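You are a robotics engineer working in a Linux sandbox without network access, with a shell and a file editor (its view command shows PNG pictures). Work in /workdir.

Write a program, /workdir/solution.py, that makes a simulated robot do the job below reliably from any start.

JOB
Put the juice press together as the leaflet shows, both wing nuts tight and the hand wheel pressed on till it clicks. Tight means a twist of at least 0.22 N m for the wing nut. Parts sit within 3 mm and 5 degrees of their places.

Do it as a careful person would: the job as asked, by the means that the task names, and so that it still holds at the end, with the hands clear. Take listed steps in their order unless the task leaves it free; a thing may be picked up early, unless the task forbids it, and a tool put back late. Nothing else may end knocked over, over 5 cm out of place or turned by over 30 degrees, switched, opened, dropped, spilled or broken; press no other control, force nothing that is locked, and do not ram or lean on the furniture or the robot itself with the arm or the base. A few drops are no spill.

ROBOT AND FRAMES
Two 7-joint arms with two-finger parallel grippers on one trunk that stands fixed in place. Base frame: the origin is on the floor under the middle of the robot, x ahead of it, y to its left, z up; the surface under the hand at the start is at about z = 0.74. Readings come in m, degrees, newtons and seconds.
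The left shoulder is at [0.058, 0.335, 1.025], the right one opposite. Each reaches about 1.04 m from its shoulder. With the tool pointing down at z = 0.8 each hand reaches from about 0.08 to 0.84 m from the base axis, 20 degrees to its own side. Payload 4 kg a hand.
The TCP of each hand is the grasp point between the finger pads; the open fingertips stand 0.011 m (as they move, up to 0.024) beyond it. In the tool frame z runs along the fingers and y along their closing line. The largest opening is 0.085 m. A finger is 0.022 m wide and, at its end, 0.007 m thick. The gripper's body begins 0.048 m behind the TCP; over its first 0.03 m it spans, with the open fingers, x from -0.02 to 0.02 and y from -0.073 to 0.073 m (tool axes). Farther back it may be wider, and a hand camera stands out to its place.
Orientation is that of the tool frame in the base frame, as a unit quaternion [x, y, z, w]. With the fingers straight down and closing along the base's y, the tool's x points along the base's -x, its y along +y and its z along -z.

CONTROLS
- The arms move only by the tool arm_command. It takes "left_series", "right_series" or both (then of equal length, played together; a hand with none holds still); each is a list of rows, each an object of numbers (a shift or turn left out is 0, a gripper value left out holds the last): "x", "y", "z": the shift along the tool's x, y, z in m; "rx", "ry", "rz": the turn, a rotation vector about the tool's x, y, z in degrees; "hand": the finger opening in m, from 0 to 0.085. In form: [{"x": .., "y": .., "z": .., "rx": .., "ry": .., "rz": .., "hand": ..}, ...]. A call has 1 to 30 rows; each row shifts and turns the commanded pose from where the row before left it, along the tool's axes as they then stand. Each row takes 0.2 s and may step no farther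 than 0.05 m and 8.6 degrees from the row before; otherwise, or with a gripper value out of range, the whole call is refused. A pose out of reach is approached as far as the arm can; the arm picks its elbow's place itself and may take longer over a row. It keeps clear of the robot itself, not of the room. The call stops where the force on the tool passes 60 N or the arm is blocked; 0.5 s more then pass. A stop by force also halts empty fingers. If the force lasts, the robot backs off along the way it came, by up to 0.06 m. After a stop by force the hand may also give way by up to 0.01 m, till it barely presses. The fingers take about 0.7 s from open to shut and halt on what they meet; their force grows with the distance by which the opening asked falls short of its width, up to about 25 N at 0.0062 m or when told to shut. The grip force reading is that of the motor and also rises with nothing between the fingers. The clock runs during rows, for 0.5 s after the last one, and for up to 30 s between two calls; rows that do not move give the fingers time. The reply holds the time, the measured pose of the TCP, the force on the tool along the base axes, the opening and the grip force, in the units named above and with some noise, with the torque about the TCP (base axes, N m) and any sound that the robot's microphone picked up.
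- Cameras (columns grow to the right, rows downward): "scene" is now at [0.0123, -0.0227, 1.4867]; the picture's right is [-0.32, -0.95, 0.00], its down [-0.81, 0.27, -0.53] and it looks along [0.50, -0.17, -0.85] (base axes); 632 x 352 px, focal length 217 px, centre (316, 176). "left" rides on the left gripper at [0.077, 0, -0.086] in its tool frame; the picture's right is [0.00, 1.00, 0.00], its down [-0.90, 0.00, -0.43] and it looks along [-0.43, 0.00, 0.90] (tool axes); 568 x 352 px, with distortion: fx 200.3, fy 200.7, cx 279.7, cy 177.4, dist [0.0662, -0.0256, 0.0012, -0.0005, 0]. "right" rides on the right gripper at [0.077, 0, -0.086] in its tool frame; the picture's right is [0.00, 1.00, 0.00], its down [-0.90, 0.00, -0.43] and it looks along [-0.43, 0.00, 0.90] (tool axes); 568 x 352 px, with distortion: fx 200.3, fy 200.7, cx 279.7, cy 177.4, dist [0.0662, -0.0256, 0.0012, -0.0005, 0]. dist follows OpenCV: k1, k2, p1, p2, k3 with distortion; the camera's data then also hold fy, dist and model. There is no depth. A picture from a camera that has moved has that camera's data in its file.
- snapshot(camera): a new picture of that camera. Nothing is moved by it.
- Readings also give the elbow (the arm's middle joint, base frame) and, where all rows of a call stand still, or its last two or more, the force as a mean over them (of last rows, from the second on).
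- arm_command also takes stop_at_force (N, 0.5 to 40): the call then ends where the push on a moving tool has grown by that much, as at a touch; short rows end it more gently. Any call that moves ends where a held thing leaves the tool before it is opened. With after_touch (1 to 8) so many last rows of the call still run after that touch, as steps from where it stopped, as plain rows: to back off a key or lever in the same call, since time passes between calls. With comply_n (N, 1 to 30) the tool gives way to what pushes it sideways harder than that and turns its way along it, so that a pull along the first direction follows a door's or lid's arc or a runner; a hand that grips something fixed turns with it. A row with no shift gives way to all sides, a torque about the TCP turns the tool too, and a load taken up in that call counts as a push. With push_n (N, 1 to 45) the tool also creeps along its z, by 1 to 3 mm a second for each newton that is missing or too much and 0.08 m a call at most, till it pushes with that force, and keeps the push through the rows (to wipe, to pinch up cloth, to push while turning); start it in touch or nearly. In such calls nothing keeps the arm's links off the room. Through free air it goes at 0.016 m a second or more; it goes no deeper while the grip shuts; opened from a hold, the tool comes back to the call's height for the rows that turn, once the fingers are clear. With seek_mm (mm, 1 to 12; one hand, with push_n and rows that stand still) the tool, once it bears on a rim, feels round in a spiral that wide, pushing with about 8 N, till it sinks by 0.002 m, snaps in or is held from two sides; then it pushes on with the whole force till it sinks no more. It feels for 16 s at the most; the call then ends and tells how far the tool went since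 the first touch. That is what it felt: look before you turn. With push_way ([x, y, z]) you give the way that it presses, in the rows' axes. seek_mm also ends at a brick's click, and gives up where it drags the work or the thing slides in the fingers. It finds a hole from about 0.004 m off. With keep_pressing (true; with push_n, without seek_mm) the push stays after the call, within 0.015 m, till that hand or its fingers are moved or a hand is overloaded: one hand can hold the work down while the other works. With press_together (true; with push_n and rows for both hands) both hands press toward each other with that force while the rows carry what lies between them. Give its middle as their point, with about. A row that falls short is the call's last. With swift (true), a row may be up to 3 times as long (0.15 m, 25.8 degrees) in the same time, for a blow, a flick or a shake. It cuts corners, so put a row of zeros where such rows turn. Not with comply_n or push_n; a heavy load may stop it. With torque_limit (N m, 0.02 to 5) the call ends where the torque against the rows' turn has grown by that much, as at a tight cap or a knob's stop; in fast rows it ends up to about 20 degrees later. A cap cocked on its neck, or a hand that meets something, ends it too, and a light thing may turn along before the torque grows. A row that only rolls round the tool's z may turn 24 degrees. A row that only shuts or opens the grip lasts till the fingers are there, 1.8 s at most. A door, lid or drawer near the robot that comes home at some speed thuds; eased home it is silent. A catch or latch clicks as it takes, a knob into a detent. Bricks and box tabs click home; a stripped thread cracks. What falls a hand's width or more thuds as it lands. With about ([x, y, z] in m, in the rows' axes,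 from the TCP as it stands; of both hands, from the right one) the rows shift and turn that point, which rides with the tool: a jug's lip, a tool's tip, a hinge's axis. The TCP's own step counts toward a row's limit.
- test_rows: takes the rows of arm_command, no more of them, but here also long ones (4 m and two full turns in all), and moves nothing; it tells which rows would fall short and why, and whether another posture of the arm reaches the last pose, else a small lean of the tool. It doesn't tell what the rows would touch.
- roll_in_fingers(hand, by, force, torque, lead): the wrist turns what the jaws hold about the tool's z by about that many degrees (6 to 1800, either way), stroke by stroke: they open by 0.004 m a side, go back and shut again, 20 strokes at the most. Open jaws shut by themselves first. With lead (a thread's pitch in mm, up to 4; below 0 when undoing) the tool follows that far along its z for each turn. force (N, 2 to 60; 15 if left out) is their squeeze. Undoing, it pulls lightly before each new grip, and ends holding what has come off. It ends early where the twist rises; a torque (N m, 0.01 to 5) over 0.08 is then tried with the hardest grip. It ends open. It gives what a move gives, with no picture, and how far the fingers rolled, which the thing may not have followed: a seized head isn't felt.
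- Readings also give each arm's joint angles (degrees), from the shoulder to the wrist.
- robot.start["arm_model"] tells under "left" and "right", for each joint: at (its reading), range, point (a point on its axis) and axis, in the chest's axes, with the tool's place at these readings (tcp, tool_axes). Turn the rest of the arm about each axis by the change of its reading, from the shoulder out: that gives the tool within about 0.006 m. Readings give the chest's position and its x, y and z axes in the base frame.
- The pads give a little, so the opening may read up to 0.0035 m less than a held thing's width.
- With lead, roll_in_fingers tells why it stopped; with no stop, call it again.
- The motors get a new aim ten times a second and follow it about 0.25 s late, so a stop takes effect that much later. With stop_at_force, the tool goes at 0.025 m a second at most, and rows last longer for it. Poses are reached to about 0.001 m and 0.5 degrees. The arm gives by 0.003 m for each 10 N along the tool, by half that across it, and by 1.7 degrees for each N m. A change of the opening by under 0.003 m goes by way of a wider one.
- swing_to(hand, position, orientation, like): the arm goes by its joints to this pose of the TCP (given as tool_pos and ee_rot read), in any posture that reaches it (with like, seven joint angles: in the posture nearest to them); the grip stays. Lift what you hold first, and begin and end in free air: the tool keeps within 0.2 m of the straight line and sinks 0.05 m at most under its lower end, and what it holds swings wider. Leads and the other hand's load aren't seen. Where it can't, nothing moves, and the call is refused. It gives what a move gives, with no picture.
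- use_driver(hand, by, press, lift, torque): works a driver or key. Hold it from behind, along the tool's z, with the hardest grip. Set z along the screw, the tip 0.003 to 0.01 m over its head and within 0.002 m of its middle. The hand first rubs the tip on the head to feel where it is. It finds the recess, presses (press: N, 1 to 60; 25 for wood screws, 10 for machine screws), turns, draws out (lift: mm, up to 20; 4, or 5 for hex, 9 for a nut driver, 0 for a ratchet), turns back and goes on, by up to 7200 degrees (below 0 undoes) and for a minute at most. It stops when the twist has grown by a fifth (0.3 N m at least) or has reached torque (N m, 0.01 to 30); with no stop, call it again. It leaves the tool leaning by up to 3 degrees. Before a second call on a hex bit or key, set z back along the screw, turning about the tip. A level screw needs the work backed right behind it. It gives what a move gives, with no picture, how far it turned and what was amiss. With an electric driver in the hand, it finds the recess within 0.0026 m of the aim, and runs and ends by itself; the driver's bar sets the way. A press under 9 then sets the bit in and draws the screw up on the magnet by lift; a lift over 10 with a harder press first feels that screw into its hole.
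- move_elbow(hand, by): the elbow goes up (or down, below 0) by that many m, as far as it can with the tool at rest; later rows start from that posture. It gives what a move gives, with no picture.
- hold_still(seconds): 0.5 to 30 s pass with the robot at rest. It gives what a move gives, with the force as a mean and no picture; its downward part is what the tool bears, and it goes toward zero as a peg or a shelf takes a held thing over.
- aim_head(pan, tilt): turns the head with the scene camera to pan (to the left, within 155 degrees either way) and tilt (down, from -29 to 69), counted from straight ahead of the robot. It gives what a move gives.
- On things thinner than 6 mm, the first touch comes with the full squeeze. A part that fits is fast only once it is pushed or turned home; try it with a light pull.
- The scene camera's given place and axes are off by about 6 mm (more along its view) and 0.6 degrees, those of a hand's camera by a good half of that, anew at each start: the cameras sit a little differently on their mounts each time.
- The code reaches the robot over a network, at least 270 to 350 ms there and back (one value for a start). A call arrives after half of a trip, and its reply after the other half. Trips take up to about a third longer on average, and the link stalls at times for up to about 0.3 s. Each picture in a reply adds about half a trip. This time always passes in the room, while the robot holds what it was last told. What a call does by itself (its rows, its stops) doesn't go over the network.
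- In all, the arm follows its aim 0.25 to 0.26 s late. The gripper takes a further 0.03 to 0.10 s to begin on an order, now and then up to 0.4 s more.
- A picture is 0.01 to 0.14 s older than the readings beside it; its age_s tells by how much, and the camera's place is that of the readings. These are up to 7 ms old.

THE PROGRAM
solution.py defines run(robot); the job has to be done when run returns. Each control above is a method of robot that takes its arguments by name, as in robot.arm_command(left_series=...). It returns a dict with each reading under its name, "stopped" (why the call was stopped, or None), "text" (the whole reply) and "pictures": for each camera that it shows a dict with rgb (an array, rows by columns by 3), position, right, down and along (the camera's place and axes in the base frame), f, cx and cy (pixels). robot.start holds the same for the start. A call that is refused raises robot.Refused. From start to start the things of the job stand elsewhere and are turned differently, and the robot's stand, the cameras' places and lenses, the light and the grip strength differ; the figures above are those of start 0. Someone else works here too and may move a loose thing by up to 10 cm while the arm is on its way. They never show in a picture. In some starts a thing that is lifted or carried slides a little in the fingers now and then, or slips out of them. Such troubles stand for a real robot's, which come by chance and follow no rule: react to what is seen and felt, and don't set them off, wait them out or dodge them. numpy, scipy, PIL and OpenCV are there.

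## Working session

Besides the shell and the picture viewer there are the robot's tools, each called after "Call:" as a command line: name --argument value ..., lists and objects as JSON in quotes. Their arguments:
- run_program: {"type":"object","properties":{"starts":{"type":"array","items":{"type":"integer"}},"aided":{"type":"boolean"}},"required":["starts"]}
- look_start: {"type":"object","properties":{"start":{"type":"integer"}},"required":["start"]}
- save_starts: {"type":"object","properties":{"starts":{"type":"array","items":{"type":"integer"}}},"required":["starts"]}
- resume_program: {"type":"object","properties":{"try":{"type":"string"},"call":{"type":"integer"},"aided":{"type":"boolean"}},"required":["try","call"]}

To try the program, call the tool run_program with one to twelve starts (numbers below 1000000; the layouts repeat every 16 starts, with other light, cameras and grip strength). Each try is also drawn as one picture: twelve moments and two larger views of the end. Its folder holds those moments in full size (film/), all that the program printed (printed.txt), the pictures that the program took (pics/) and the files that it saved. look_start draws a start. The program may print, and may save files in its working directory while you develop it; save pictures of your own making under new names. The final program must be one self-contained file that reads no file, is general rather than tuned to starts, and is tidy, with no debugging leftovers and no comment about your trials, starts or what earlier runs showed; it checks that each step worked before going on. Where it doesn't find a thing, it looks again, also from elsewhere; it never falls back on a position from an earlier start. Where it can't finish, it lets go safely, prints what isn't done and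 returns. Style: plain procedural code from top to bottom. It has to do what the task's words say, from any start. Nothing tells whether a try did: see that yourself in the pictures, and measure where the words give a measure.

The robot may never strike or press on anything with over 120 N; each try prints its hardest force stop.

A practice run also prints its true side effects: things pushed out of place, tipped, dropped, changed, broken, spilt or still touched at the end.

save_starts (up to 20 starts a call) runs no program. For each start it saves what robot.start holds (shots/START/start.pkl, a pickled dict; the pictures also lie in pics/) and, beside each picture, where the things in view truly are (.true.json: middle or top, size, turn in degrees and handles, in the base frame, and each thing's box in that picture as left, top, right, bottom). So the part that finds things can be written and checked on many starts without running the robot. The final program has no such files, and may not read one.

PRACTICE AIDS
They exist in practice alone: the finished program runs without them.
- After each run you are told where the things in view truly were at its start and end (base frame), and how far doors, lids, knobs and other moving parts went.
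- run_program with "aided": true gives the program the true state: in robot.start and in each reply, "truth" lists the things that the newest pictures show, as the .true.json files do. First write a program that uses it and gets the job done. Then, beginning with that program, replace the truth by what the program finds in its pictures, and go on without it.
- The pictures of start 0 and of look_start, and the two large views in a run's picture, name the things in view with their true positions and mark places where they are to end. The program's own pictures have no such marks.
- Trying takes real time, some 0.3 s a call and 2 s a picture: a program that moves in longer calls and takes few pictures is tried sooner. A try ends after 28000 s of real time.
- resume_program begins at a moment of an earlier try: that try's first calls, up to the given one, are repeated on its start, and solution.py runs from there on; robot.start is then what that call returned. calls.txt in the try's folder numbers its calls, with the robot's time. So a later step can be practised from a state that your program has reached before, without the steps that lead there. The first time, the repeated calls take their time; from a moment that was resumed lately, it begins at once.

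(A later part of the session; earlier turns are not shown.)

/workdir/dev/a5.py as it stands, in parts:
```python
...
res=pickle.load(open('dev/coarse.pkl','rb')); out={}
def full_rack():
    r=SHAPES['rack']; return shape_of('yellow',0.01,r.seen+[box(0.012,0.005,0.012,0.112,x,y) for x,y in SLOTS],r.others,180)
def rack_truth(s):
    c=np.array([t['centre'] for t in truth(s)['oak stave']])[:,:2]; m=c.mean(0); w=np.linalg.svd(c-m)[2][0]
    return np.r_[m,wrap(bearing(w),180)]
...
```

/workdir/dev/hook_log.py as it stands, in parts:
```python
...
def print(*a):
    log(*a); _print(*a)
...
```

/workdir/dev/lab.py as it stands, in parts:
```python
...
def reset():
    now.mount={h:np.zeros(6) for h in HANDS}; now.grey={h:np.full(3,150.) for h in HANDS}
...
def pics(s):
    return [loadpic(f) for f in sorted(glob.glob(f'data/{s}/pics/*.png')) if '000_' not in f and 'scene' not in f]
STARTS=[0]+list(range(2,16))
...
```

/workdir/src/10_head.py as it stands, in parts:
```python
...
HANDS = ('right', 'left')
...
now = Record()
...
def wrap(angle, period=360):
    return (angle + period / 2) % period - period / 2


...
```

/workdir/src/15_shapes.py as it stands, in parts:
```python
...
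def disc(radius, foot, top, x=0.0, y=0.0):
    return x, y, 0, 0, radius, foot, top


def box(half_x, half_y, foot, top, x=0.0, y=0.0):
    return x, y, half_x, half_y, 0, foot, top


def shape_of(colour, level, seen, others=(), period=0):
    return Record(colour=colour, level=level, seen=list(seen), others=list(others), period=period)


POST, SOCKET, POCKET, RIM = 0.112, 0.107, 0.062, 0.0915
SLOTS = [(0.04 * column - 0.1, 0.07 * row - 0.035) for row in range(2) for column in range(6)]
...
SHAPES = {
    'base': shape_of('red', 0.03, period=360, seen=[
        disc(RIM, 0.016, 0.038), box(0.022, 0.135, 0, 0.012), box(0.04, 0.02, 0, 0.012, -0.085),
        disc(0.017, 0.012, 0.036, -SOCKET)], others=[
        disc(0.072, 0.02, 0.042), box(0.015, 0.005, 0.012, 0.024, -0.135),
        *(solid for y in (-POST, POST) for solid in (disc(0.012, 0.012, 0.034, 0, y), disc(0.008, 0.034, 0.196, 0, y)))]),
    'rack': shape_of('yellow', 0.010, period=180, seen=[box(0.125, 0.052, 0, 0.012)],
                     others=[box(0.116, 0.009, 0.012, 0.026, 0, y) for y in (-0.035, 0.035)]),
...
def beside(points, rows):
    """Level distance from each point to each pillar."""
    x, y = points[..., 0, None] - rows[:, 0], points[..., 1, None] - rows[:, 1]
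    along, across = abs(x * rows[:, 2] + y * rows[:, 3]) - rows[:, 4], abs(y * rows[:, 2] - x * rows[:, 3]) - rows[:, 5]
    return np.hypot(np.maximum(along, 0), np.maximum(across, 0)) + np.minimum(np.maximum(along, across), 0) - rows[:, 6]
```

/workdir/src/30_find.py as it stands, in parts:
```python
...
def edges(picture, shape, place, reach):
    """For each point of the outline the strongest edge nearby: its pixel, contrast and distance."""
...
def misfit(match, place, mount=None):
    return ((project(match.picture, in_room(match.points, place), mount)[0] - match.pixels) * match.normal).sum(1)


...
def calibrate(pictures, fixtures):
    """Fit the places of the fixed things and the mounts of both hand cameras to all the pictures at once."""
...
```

View /workdir/pics/a.png

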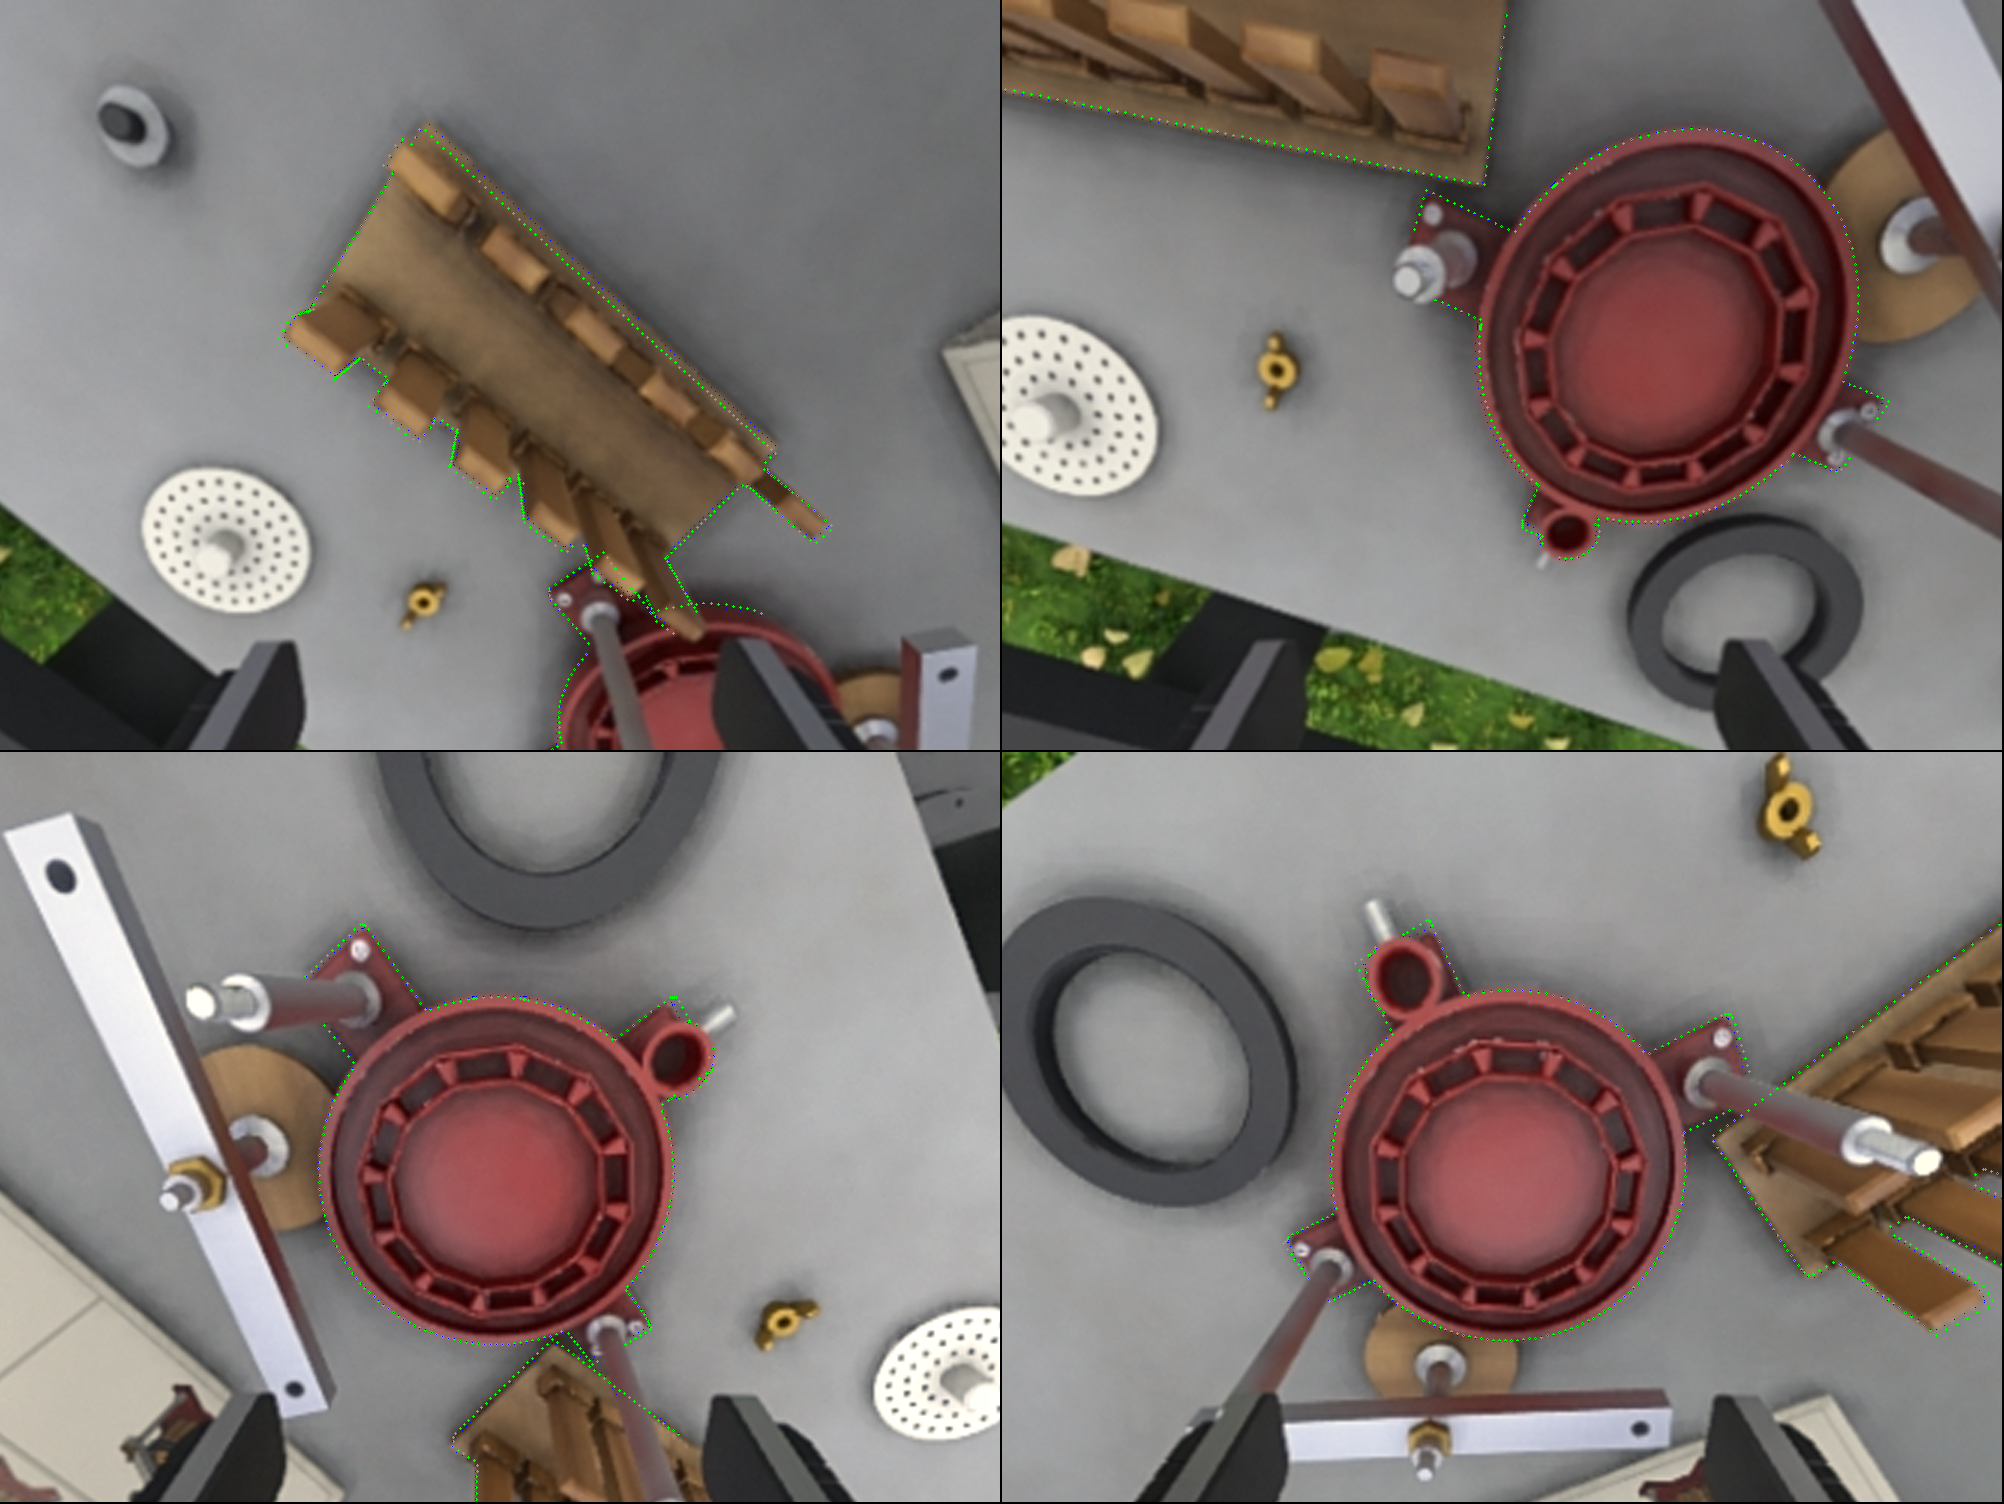

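```bash
cd /workdir; cat > dev/a6.py <<'E'
__name__='x'
exec(open('/workdir/dev/a5.py').read())
D=dict(rim=91.5,rim0=16,rim1=38,fx=22,fy=135,f1=12,sx=125,sy=20,s1=12,sr=17,sp=107,so1=36,bx=125,by=55,b1=12,tx=12,ty=5,t1=112)
def shapes(D):
    d={k:v/1000 for k,v in D.items()}
    B=[disc(d['rim'],d['rim0'],d['rim1']),box(d['fx'],d['fy'],0,d['f1']),box((d['sx']-.05)/2,d['sy'],0,d['s1'],-(d['sx']+.05)/2),disc(d['sr'],.012,d['so1'],-d['sp'])]
    R=[box(d['bx'],d['by'],0,d['b1'])]+[box(d['tx'],d['ty'],0.012,d['t1'],x,y) for x,y in SLOTS]
    return shape_of('red',0,B,SHAPES['base'].others,360),shape_of('yellow',0,R,SHAPES['rack'].others,180)
def warp(pts,a,b):
    a,b=np.array(a),np.array(b); q=pts.copy(); q[:,:2]=b[:2]+(pts[:,:2]-a[:2])*(b[2:4]+b[4])/(a[2:4]+a[4]); q[:,2]=b[5]+(pts[:,2]-a[5])*(b[6]-b[5])/(a[6]-a[5]); return q
data={}
for s in STARTS:
    reset(); P=[p for p in pics(s) if p.position[2]>1.05]; K={k.kind:k for k in res[s]}; data[s]=[P,K,dict(now.mount)]
keys=list(D)
for it in range(2):
    H=np.eye(len(keys))*0.3; g=np.zeros(len(keys)); S0=shapes(D); SD=[shapes({**D,k:D[k]+0.1}) for k in keys]
    for s in STARTS:
        P,K,now.mount=data[s]; F=[(K['base'],S0[0]),(K['rack'],S0[1])]; calibrate(P,F); data[s][2]=dict(now.mount)
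        rows=[];rs=[];ws=[]
        for i,(t,sh) in enumerate(F):
            for p in P:
                m=edges(p,sh,t.place,2)
                if not len(m.points): continue
                pl=np.array([(x,y,1,0,hx,hy,r,0) for x,y,hx,hy,r,_,_ in sh.seen]); dist=abs(beside(m.points,pl))+np.maximum(0,np.maximum(m.points[:,2,None]-np.array(sh.seen)[:,6],np.array(sh.seen)[:,5]-m.points[:,2,None])); own=dist.argmin(1)
                r=misfit(m,t.place); J=np.zeros((len(r),len(keys)+20)); pts=m.points.copy()
                for k in range(len(keys)):
                    if SD[k][i].seen==sh.seen: continue
                    m.points=pts.copy()
                    for j in set(own): m.points[own==j]=warp(pts[own==j],sh.seen[j],SD[k][i].seen[j])
                    J[:,k]=(misfit(m,t.place)-r)/0.1
                m.points=pts; o=len(keys); hi=HANDS.index(p.hand)
                for k in range(6): J[:,o+6*hi+k]=misfit(m,t.place,now.mount[p.hand]+np.eye(6)[k]*(1e-4 if k<3 else 0.02))-r
                for k in range(3): J[:,o+12+3*i+k]=misfit(m,t.place+np.eye(4)[k]*(1e-4 if k<2 else 0.02))-r
                J[:,o+18+hi]=1
                rows.append(J); rs.append(r); ws.append(m.weight/np.sqrt(1+(r/0.5)**2))
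        w=np.concatenate(ws); J=np.vstack(rows)*w[:,None]; r=np.concatenate(rs)*w; A,Bm=J[:,:o],J[:,o:]
        Q=np.linalg.qr(Bm)[0]; A2=A-Q@(Q.T@A); H+=A2.T@A2; g+=A2.T@r
        x=np.linalg.lstsq(Bm,-r,rcond=None)[0]; e=K['rack'].place[:3]-rack_truth(s)
        if it: print(s,'rms',round(r.std(),3),'bias',x[18:].round(2),'rackerr',(e[:2]*1000).round(2),round(wrap(e[2],180),2),'base',K['base'].place[:3],'z',(now.mount['right'][2]*1e3).round(1),(now.mount['left'][2]*1e3).round(1))
    for k,v in zip(keys,np.linalg.solve(H,-g)): D[k]=round(float(D[k]+v),2)
    print(D,flush=True)
E
time python dev/a6.py
```

```text
{'rim': 91.84, 'rim0': 19.29, 'rim1': 38.4, 'fx': 21.81, 'fy': 134.47, 'f1': 11.28, 'sx': 123.55, 'sy': 19.52, 's1': 14.47, 'sr': 16.9, 'sp': 106.71, 'so1': 37.11, 'bx': 124.42, 'by': 54.67, 'b1': 11.12, 'tx': 11.55, 'ty': 4.65, 't1': 109.21}
0 rms 0.283 bias [-0.06 -0.07] rackerr [ 0.3  -0.42] -0.02 base [ 0.4704 -0.2605  0.021 ] z -0.9 4.6
2 rms 0.267 bias [ 0.02 -0.04] rackerr [-0.18 -0.34] 0.05 base [ 0.4701 -0.1601  0.0661] z -5.9 4.3
3 rms 0.286 bias [-0.02 -0.07] rackerr [-0.49  0.01] -0.04 base [ 0.4693 -0.2101 -0.0488] z 7.3 -2.0
4 rms 0.288 bias [-0.05 -0.11] rackerr [-0.37  0.68] -0.22 base [ 0.5694 -0.2092 -0.03  ] z -4.5 0.8
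5 rms 0.286 bias [-0.03 -0.04] rackerr [ 0.89 -0.23] 0.1 base [ 0.5713 -0.2603  0.0951] z 1.6 -4.1
6 rms 0.281 bias [-0.03 -0.1 ] rackerr [-0.47  0.16] -0.04 base [ 0.5196 -0.2594 -0.0533] z -0.2 -1.7
7 rms 0.286 bias [-0.02 -0.08] rackerr [-0.03  0.51] 0.06 base [ 0.47   -0.2097  0.0044] z 2.8 7.6
8 rms 0.271 bias [ 0.01 -0.07] rackerr [ 0.52 -0.08] -0.09 base [ 0.4709 -0.2103  0.0999] z 5.2 2.8
9 rms 0.288 bias [-0.04 -0.04] rackerr [0.22 0.8 ] -0.15 base [ 0.5199 -0.1594 -0.0488] z 2.5 -4.8
10 rms 0.279 bias [-0.03 -0.04] rackerr [-0.4   0.01] 0.09 base [ 0.5698 -0.21   -0.0138] z -0.5 -3.6
11 rms 0.28 bias [ 0.01 -0.07] rackerr [ 0.25 -0.72] 0.48 base [ 0.4703 -0.2112  0.0435] z 3.5 0.1
12 rms 0.291 bias [-0.04 -0.05] rackerr [-0.03  0.91] -0.04 base [ 0.47   -0.2092 -0.0402] z -1.7 1.9
13 rms 0.275 bias [-0.02 -0.1 ] rackerr [0.2  1.03] -0.07 base [ 0.5701 -0.259  -0.0426] z 7.3 1.8
14 rms 0.28 bias [-0.01 -0.1 ] rackerr [ 0.77 -0.33] 0.14 base [ 0.4708 -0.2102  0.0472] z -1.1 8.2
15 rms 0.288 bias [-0.07 -0.06] rackerr [0.42 0.92] -0.02 base [ 0.4702 -0.1588 -0.0407] z 3.6 1.0
{'rim': 91.96, 'rim0': 20.19, 'rim1': 38.63, 'fx': 21.72, 'fy': 134.26, 'f1': 11.05, 'sx': 122.35, 'sy': 19.24, 's1': 16.14, 'sr': 16.9, 'sp': 106.59, 'so1': 37.57, 'bx': 124.27, 'by': 54.58, 'b1': 10.64, 'tx': 11.37, 'ty': 4.5, 't1': 108.56}
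real	1m29.190s
user	2m21.260s
sys	0m1.661s
```

```bash
cd /workdir; python - <<'E'
s=open('src/15_shapes.py').read()
s=s.replace("POST, SOCKET, POCKET, RIM = 0.112, 0.107, 0.062, 0.0915","POST, SOCKET, POCKET, RIM = 0.112, 0.1067, 0.062, 0.092")
s=s.replace("""disc(RIM, 0.016, 0.038), box(0.022, 0.135, 0, 0.012), box(0.04, 0.02, 0, 0.012, -0.085),
        disc(0.017, 0.012, 0.036, -SOCKET)]""","""disc(RIM, 0.0205, 0.0387), box(0.0217, 0.1343, 0, 0.011), box(0.036, 0.0193, 0, 0.016, -0.086),
        disc(0.017, 0.012, 0.0378, -SOCKET)]""")
s=s.replace("seen=[box(0.125, 0.052, 0, 0.012)]","seen=[box(0.1243, 0.0546, 0, 0.0106)]")
open('src/15_shapes.py','w').write(s)
s=open('dev/a5.py').read()
s=s.replace("box(0.012,0.005,0.012,0.112,x,y)","box(0.0114,0.0045,0.012,0.1086,x,y)")
open('dev/a5.py','w').write(s)
E
cat > dev/a7.py <<'E'
__name__='x'
exec(open('/workdir/dev/a5.py').read())
import copy
for s in STARTS:
    reset(); P=[p for p in pics(s) if p.position[2]>1.05]; K={k.kind:k for k in res[s]}
    F=[(K['base'],SHAPES['base']),(K['rack'],full_rack())]; calibrate(P,F); o=f'{s:2d}'; bt=(K['base'].place[:2]-[.02,-.01])/.05; bt=bt.round()*.05+[.02,-.01]; rt=rack_truth(s)
    for h in HANDS:
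        G=[(copy.deepcopy(t),sh) for t,sh in F]; m=dict(now.mount); Q=[p for p in P if p.hand==h]; calibrate(Q,G)
        r=np.concatenate([misfit(e,t.place)[e.weight>.8] for t,sh in G for e in [edges(p,sh,t.place,2) for p in Q]])
        o+=f" | {h[0]} base {((G[0][0].place[:2]-bt)*1e3).round(1)} {G[0][0].place[2]:.2f} rack {((G[1][0].place[:2]-rt[:2])*1e3).round(1)} {wrap(G[1][0].place[2]-rt[2],180):.2f} mad {np.median(abs(r)):.2f}"
        if s in(11,13):
            for p in Q: print('   ',p.file[-14:],((fit([p],SHAPES['base'],G[0][0].place,(2,2))-G[0][0].place)*[1e3,1e3,1,1]).round(2)[:3],((fit([p],G[1][1],G[1][0].place,(2,2))-G[1][0].place)*[1e3,1e3,1,1]).round(2)[:3])
        now.mount=m
    print(o,flush=True)
E
time python dev/a7.py
```

```text
 0 | r base [ 0.7 -0. ] -0.05 rack [0.8 0.1] -0.09 mad 0.24 | l base [ 0.1 -0.7] 0.00 rack [ 0.1 -0.7] -0.03 mad 0.24
 2 | r base [0.5 0.4] 0.02 rack [ 0.3 -0. ] 0.04 mad 0.21 | l base [-0.3 -0.4] 0.04 rack [-0.4 -0.5] 0.04 mad 0.21
 3 | r base [-0.8 -0.5] -0.01 rack [-0.8 -0.5] 0.06 mad 0.23 | l base [-0.6  0.6] -0.04 rack [-0.3  0.2] -0.07 mad 0.33
 4 | r base [-1.2  1.3] 0.07 rack [-1.3  1.3] -0.15 mad 0.25 | l base [-0.3  0.5] -0.01 rack [-0.1  0.4] -0.17 mad 0.27
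 5 | r base [1.6 0. ] 0.03 rack [ 1.5 -0.1] 0.08 mad 0.25 | l base [ 0.5 -0.2] -0.00 rack [ 0.4 -0.5] 0.04 mad 0.29
 6 | r base [-0.8  0.7] -0.02 rack [-1.   0.4] 0.02 mad 0.26 | l base [-0.1  0.5] 0.01 rack [-0.1  0.1] 0.05 mad 0.31
 7 | r base [-0.6 -0.3] 0.10 rack [-1.2 -0.6] 0.15 mad 0.25 | l base [0.3 0.7] 0.04 rack [0.2 0.6] 0.08 mad 0.21
 8 | r base [ 1.3 -0.4] 0.01 rack [ 1.2 -0.3] -0.11 mad 0.19 | l base [ 0.5 -0.1] 0.04 rack [ 0.3 -0.1] -0.10 mad 0.20
 9 | r base [-1.  1.] 0.01 rack [-1.   1.4] -0.09 mad 0.22 | l base [0.2 0.4] -0.00 rack [0.5 0.5] -0.14 mad 0.19
10 | r base [-0.2 -0.4] -0.02 rack [-0.4 -0.4] 0.11 mad 0.23 | l base [-0.4  0.7] -0.02 rack [-0.4  0.2] 0.13 mad 0.30
    /006_right.png [0.01 0.08 0.08] [-0.09  0.43 -0.21]
    /008_right.png [-0.1   0.77  0.01] [0.24 0.32 0.14]
    /011_right.png [0.68 0.31 0.11] [0.5  0.07 0.2 ]
    /013_right.png [-0.03  0.39  0.06] [-0.29 -0.27 -0.01]
    /056_right.png [-0.03  0.03  0.04] [ 0.9   1.65 -0.35]
    /059_right.png [ 0.39 -0.22 -0.01] [-0.13  0.95  0.19]
    /061_right.png [ 0.05 -0.14 -0.03] [ 0.2  -0.47 -0.05]
    /064_right.png [-0.15 -0.11  0.03] [ 2.8   0.78 -1.67]
    /066_right.png [-0.07  0.23 -0.05] [ 0.21  0.6  -0.1 ]
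    /069_right.png [ 0.38 -1.42 -0.08] [ 0.06 -0.08  0.02]
    /071_right.png [-0.75 -0.77 -0.07] [-0.08 -0.01 -0.02]
    s/017_left.png [ 0.31 -0.78  0.18] [-0.04 -0.25  0.06]
    s/019_left.png [-0.06 -0.97  0.32] [ 0.08 -0.45 -0.08]
    s/022_left.png [-0.03 -1.2  -0.23] [ 0.5  -0.1  -0.02]
    s/024_left.png [ 0.16 -0.4  -0.07] [-0.03  0.06  0.05]
    s/027_left.png [ 1.03 -0.19  0.34] [-0.29 -0.28  0.09]
    s/029_left.png [0.01 0.36 0.04] [ 0.19 -0.07 -0.07]
    s/032_left.png [-0.02 -1.    0.55] [-0.16  0.02 -0.07]
    s/034_left.png [-0.11  0.04 -0.01] [ 0.5   0.45 -0.22]
    s/037_left.png [-0.12  0.02 -0.01] [-0.22 -0.31  0.13]
    s/039_left.png [ 0.2  -0.04 -0.03] [-0.1   1.57  0.11]
    s/042_left.png [-0.06  0.41  0.07] [ 1.21  2.64 -0.49]
    s/044_left.png [ 0.14 -0.18 -0.07] [0.25 0.16 0.02]
11 | r base [ 0.6 -1.8] 0.02 rack [ 0.5 -1.8] 0.53 mad 0.20 | l base [ 0.  -0.5] 0.00 rack [ 0.1 -0.5] 0.46 mad 0.22
12 | r base [-1.   0.6] 0.04 rack [-1.5  0.6] 0.09 mad 0.21 | l base [0.3 1. ] 0.03 rack [0.2 0.9] -0.02 mad 0.22
    /006_right.png [ 0.13  0.15 -0.07] [ 0.49 -0.76 -0.18]
    /008_right.png [ 0.46  0.03 -0.17] [ 0.19 -0.4   0.04]
    /011_right.png [0.42 0.95 0.28] [-0.26 -0.01 -0.05]
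    /013_right.png [0.15 0.46 0.01] [-0.27  0.   -0.01]
    /056_right.png [-0.1   0.07  0.07] [ 3.46  1.86 -1.64]
    /059_right.png [ 0.16 -0.22  0.01] [-0.01  0.83 -0.13]
    /061_right.png [-0.14 -0.18  0.01] [-0.04 -0.82 -0.01]
    /064_right.png [-0.06  0.15  0.03] [ 0.21 -0.65 -0.22]
    /066_right.png [ 0.06 -0.12 -0.05] [ 0.35 -0.39 -0.09]
    /069_right.png [-0.44  0.2  -0.17] [-0.07  0.06 -0.02]
    /071_right.png [  4.49  -1.11 -31.07] [0.18 0.03 0.06]
    s/017_left.png [-0.12 -0.62 -0.47] [ 0.04 -0.41  0.01]
    s/019_left.png [ 0.12 -0.09 -0.09] [ 0.04 -0.53 -0.12]
    s/022_left.png [-0.14 -0.2  -0.14] [ 0.37  0.46 -0.  ]
    s/024_left.png [0.14 0.16 0.08] [-0.05  0.1  -0.06]
    s/027_left.png [ 0.21 -0.3   0.43] [-0.28 -0.34  0.09]
    s/029_left.png [ 0.21 -0.04  0.03] [ 0.2  -0.21 -0.03]
    s/032_left.png [0.09 0.19 0.41] [-0.02  0.25  0.  ]
    s/034_left.png [ 0.01 -0.51 -0.05] [-0.64 -0.59  0.44]
    s/037_left.png [-0.18  0.04  0.03] [-0.28 -0.3   0.02]
    s/039_left.png [ 0.28 -0.05 -0.03] [ 1.74  1.03 -0.66]
    s/042_left.png [-0.12  0.22 -0.01] [ 0.27  0.28 -0.08]
    s/044_left.png [ 0.19 -0.06 -0.02] [0.41 0.55 0.04]
13 | r base [-0.4  1.2] 0.00 rack [-0.5  1.4] 0.01 mad 0.21 | l base [0.4 0.7] -0.00 rack [0.5 1. ] -0.05 mad 0.25
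14 | r base [1.  0.1] 0.02 rack [1.1 0.2] 0.14 mad 0.21 | l base [ 0.5 -0.7] 0.02 rack [ 0.6 -0.7] 0.08 mad 0.26
15 | r base [-0.3  1.7] 0.03 rack [-0.4  1.8] 0.03 mad 0.23 | l base [0.6 0.6] 0.01 rack [0.7 0.6] -0.00 mad 0.23
real	1m9.798s
user	1m59.273s
sys	0m0.224s
```

```bash
cd /workdir && ls -la . src dev && cat src/10_head.py src/15_shapes.py
```

```text
.:
total 48
drwxr-xr-x  9 agent agent  4096 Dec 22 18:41 .
drwxr-xr-x 22 root  root   4096 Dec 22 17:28 ..
drwxr-xr-x  2 agent agent  4096 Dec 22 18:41 data
drwxr-xr-x  2 agent agent  4096 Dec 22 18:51 dev
drwxr-xr-x  2 agent agent  4096 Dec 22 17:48 pics
drwxr-xr-x 24 agent agent  4096 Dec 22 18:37 runs
drwxr-xr-x 18 agent agent  4096 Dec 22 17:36 shots
-rw-r--r--  1 agent agent 11817 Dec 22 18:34 solution.py
drwxr-xr-x  2 agent agent  4096 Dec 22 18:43 src
drwxr-xr-x  3 agent agent  4096 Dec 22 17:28 start0

dev:
total 96
drwxr-xr-x 2 agent agent  4096 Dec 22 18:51 .
drwxr-xr-x 9 agent agent  4096 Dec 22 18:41 ..
-rw-r--r-- 1 agent agent   370 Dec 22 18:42 a1.py
-rw-r--r-- 1 agent agent  1147 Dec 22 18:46 a2.py
-rw-r--r-- 1 agent agent   642 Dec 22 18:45 a3.py
-rw-r--r-- 1 agent agent   930 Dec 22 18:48 a4.py
-rw-r--r-- 1 agent agent  1672 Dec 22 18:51 a5.py
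-rw-r--r-- 1 agent agent  3026 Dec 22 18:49 a6.py
-rw-r--r-- 1 agent agent  1095 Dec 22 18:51 a7.py
-rw-r--r-- 1 agent agent 12024 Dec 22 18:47 coarse.pkl
-rw-r--r-- 1 agent agent  1173 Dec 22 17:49 crop.py
-rw-r--r-- 1 agent agent  2106 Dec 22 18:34 hook_log.py
-rw-r--r-- 1 agent agent  1431 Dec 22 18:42 lab.py
-rw-r--r-- 1 agent agent  2235 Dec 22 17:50 m1.py
-rw-r--r-- 1 agent agent  1534 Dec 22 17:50 m2.py
-rw-r--r-- 1 agent agent  1339 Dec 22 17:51 m3.py
-rw-r--r-- 1 agent agent   683 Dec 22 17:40 mont.py
-rw-r--r-- 1 agent agent  3580 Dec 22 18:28 t_collect.py
-rw-r--r-- 1 agent agent  1189 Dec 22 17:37 util.py
-rw-r--r-- 1 agent agent  2916 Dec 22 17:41 xlib.py
-rw-r--r-- 1 agent agent  4146 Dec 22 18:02 ylib.py

src:
total 36
drwxr-xr-x 2 agent agent 4096 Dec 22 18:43 .
drwxr-xr-x 9 agent agent 4096 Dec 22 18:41 ..
-rw-r--r-- 1 agent agent 6131 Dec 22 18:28 10_head.py
-rw-r--r-- 1 agent agent 3847 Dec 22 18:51 15_shapes.py
-rw-r--r-- 1 agent agent 2779 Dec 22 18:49 20_pictures.py
-rw-r--r-- 1 agent agent 9702 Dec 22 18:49 30_find.py
"""Put the juice press together: drain plate, strainer, staves, hoop, head, wing nuts, hand wheel.

Lengths are in m and angles in degrees. A hand pose is (x, y, z, yaw, lean): the closing line of the
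fingers stays level, and the tool leans about it.
"""
from types import SimpleNamespace as Record

import cv2
import numpy as np
from scipy.ndimage import map_coordinates
from scipy.optimize import least_squares, linear_sum_assignment
from scipy.spatial.transform import Rotation

HANDS = ('right', 'left')
SHOULDER = {'left': np.array([0.058, 0.335, 1.025]), 'right': np.array([0.058, -0.335, 1.025])}
PARK = {'left': np.array([0.30, 0.50, 1.12, 210, 0]), 'right': np.array([0.30, -0.55, 1.12, 150, 0])}
UPPER_ARM, FOREARM, WRIST = 0.4208, 0.3143, 0.309
CAMERA_PLACE = np.array([0.077, 0, -0.086])
OPEN = 0.085
TABLE = 0.74
UP = np.array([0.0, 0.0, 1.0])

now = Record()


class Trouble(Exception):
    """A step cannot be finished."""


# ---------------------------------------------------------------- geometry

def wrap(angle, period=360):
    return (angle + period / 2) % period - period / 2


def direction(angle):
    return np.stack([np.cos(np.radians(angle)), np.sin(np.radians(angle))], -1)


def bearing(vector):
    return np.degrees(np.arctan2(vector[..., 1], vector[..., 0]))


def placed(points, place):
    """Points of a thing's own frame, for the thing standing at (x, y, yaw)."""
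    points = np.array(points, float)
    c, s = direction(place[2])
    points[..., :2] = points[..., :2] @ [[c, s], [-s, c]] + place[:2]
    return points


def axes(pose):
    """The tool's axes, as columns."""
    pose = np.asarray(pose, float)
    (c, s), (cl, sl) = np.moveaxis(direction(pose[..., 3]), -1, 0), np.moveaxis(direction(pose[..., 4]), -1, 0)
    return np.stack([np.stack(row, -1) for row in ((-c * cl, -s, c * sl), (-s * cl, c, s * sl), (-sl, 0 * c, -cl))], -2)


def shoulder_to_wrist(hand, pose):
    return pose[..., :3] - WRIST * axes(pose)[..., 2] - SHOULDER[hand]


def unwound(hand, pose):
    """The same pose, with the yaw counted so that it lies within the wrist's range of roll."""
    pose = np.array(pose, float)
    natural = bearing(shoulder_to_wrist(hand, pose)) + 180
    pose[..., 3] = natural + wrap(pose[..., 3] - natural)
    return pose


def posture(hand, poses):
    """Joint angles with the elbow up, and how much reach the arm has to spare there."""
    poses = np.atleast_2d(poses)
    wrist = shoulder_to_wrist(hand, poses)
    span = np.linalg.norm(wrist, axis=1)
    j4 = np.arccos(np.clip((span ** 2 - UPPER_ARM ** 2 - FOREARM ** 2) / (2 * UPPER_ARM * FOREARM), -1, 1))
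    j2 = np.arccos(wrist[:, 2] / span) - np.arctan2(FOREARM * np.sin(j4), UPPER_ARM + FOREARM * np.cos(j4))
    j1, j2, j4 = bearing(wrist), np.degrees(j2), np.degrees(j4)
    forearm = Rotation.from_euler('ZY', np.c_[j1, j2 + j4], degrees=True)
    j5, j6, j7 = (forearm.inv() * Rotation.from_matrix(axes(poses))).as_euler('ZYZ', degrees=True).T
    j7 = wrap(j7 + 180)
    side = 1 if hand == 'right' else -1
    joints = np.c_[side * j1, j2, 0 * j1, j4, -side * j5, j6, -side * j7]
    angles_spare = np.min([142 - j4, 115 - j6, j6 - 8, 160 - abs(j7), 162 - abs(poses[:, 3] - j1 - 180)], axis=0)
    return joints, np.minimum(UPPER_ARM + FOREARM - 0.008 - span, 0.003 * angles_spare)


def spare_reach(hand, poses):
    return posture(hand, poses)[1]


# ---------------------------------------------------------------- moving the arms

def measured(hand):
    return np.array(now.reply[hand + '_tool_pos']), Rotation.from_quat(now.reply[hand + '_ee_rot']).as_matrix()


def pose_of(hand):
    position, frame = measured(hand)
    return unwound(hand, np.r_[position, bearing(frame[:, 1]) - 90, np.degrees(np.arctan2(-frame[2, 0], -frame[2, 2]))])


def width(hand):
    return now.reply[hand + '_gripper_width']


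def play(hand, rows, **options):
    """Send rows to one arm; tells why it stopped early, if it did."""
    rows = [{key: float(value) for key, value in row.items()} for row in rows]
    now.aim[hand] = None
    now.reply = now.robot.arm_command(**{hand + '_series': rows}, **options)
    return now.reply['stopped']


def set_fingers(hand, opening):
    aim = now.aim[hand]
    play(hand, [{'hand': opening}])
    now.aim[hand] = aim


def shift(hand, step, **options):
    """Move straight by a step given in base axes."""
    count = int(np.linalg.norm(step) / 0.04) + 1
    return play(hand, [dict(zip('xyz', measured(hand)[1].T @ step / count))] * count, **options)


def follow(hand, path, opening=None):
    """Move through the poses of a path, a row each."""
    position, frame = now.aim[hand] or measured(hand)
    rows = []
    for pose, next_frame in zip(path, axes(path)):
        turn = Rotation.from_matrix(frame.T @ next_frame).as_rotvec(degrees=True)
        rows.append(dict(zip(('x', 'y', 'z', 'rx', 'ry', 'rz'), np.r_[frame.T @ (pose[:3] - position), turn])))
        position, frame = pose[:3], next_frame
    if opening is not None:
        rows[0]['hand'] = opening
    for first in range(0, len(rows), 30):
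        if play(hand, rows[first:first + 30]):
            return False
    reached, reached_frame = measured(hand)
    lag = Rotation.from_matrix(frame.T @ reached_frame).as_rotvec()
    if np.linalg.norm(reached - position) > 0.005 or np.linalg.norm(lag) > 0.02:
        return False
    now.aim[hand] = position + 0.3 * (reached - position), frame @ Rotation.from_rotvec(0.3 * lag).as_matrix()
    return True


def line(start, goal, step=0.035):
    """Poses from after the start to the goal, near enough to each other to be rows."""
    change = goal - start
    count = int(max(np.linalg.norm(change[:3]) / step, np.linalg.norm(change[3:]) / 7.5)) + 1
    return start + change * np.arange(1, count + 1)[:, None] / count


def swing(hand, pose):
    """Go by the joints into the elbow-up posture at this pose."""
    now.aim[hand] = None
    now.reply = now.robot.swing_to(hand=hand, position=pose[:3].tolist(), like=posture(hand, pose)[0][0].tolist(),
                                   orientation=Rotation.from_matrix(axes(pose)).as_quat().tolist())


# ---------------------------------------------------------------- the things
# A thing's place is (x, y, yaw, height of its underside). It is made of upright solids, each a
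# rounded box: (x, y, half length, half width, radius, foot, top). A radius below 0 makes a hole.
# "seen" solids have the thing's colour; "others" only hide it or stand in the way.

def disc(radius, foot, top, x=0.0, y=0.0):
    return x, y, 0, 0, radius, foot, top


def box(half_x, half_y, foot, top, x=0.0, y=0.0):
    return x, y, half_x, half_y, 0, foot, top


def shape_of(colour, level, seen, others=(), period=0):
    return Record(colour=colour, level=level, seen=list(seen), others=list(others), period=period)


POST, SOCKET, POCKET, RIM = 0.112, 0.1067, 0.062, 0.092
SLOTS = [(0.04 * column - 0.1, 0.07 * row - 0.035) for row in range(2) for column in range(6)]
BAR = box(0.128, 0.013, 0.070, 0.086)
SHAPES = {
    'base': shape_of('red', 0.03, period=360, seen=[
        disc(RIM, 0.0205, 0.0387), box(0.0217, 0.1343, 0, 0.011), box(0.036, 0.0193, 0, 0.016, -0.086),
        disc(0.017, 0.012, 0.0378, -SOCKET)], others=[
        disc(0.072, 0.02, 0.042), box(0.015, 0.005, 0.012, 0.024, -0.135),
        *(solid for y in (-POST, POST) for solid in (disc(0.012, 0.012, 0.034, 0, y), disc(0.008, 0.034, 0.196, 0, y)))]),
    'rack': shape_of('yellow', 0.010, period=180, seen=[box(0.1243, 0.0546, 0, 0.0106)],
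                     others=[box(0.116, 0.009, 0.012, 0.026, 0, y) for y in (-0.035, 0.035)]),
    'leaflet': shape_of('white', 0.008, period=360, seen=[box(0.012, 0.21, 0, 0.04, 0.012)], others=[
        box(0.075 - 0.0125 * k, 0.22, 0, 0.043 * (k + 1), 0.085 + 0.0125 * k) for k in range(6)]),
    'drain plate': shape_of('white', 0.005, [disc(0.0505, 0, 0.005)], [disc(0.011, 0.005, 0.030)]),
    'strainer': shape_of('dark', 0.029, [disc(0.007, 0.017, 0.034)]),
    'stave': shape_of('yellow', 0.09, [box(0.012, 0.005, 0, 0.1)], period=180),
    'hoop': shape_of('dark', 0.012, [disc(0.073, 0, 0.018), disc(-0.051, 0, 0.015)]),
    'press head': shape_of('yellow', 0.010, [disc(0.0495, 0, 0.014)], [BAR, disc(0.012, 0.014, 0.116)], period=180),
    'wing nut': shape_of('yellow', 0.008, period=180, seen=[
        disc(0.0095, 0, 0.010), box(0.006, 0.002, 0.006, 0.018, 0.015), box(0.006, 0.002, 0.006, 0.018, -0.015)]),
    'hand wheel': shape_of('dark', 0.020, period=60, seen=[disc(0.0257, 0.014, 0.024), disc(0.013, 0, 0.014)] + [
        disc(0.008, 0.014, 0.024, *0.0207 * direction(angle)) for angle in range(0, 360, 60)]),
}
TINTS = {'red': (1, -2, 1), 'yellow': (0, 1, -1), 'dark': (-0.6, -0.4, 0), 'white': (0.3, 0.4, 0.3)}


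def outline(solid):
    """Corners of a solid, counterclockwise; those of a hole clockwise."""
    x, y, half_x, half_y, radius = solid[:5]
    if radius:
        return abs(radius) * direction(np.sign(radius) * np.arange(0, 360, 7.5)) + [x, y]
    return np.array([[1, 1], [-1, 1], [-1, -1], [1, -1]]) * [half_x, half_y] + [x, y]


def in_room(points, place):
    return placed(points, place) + place[3] * UP


def pillars(things):
    """The solids of things as rows of (x, y, cos, sin, half length, half width, radius, top)."""
    rows = [(*placed(solid[:2], thing.place), *direction(thing.place[2]), *solid[2:5], solid[6] + thing.place[3])
            for thing in things for solid in SHAPES[thing.kind].seen + SHAPES[thing.kind].others if solid[4] >= 0]
    return np.array(rows).reshape(-1, 8)


def beside(points, rows):
    """Level distance from each point to each pillar."""
    x, y = points[..., 0, None] - rows[:, 0], points[..., 1, None] - rows[:, 1]
    along, across = abs(x * rows[:, 2] + y * rows[:, 3]) - rows[:, 4], abs(y * rows[:, 2] - x * rows[:, 3]) - rows[:, 5]
    return np.hypot(np.maximum(along, 0), np.maximum(across, 0)) + np.minimum(np.maximum(along, across), 0) - rows[:, 6]
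```

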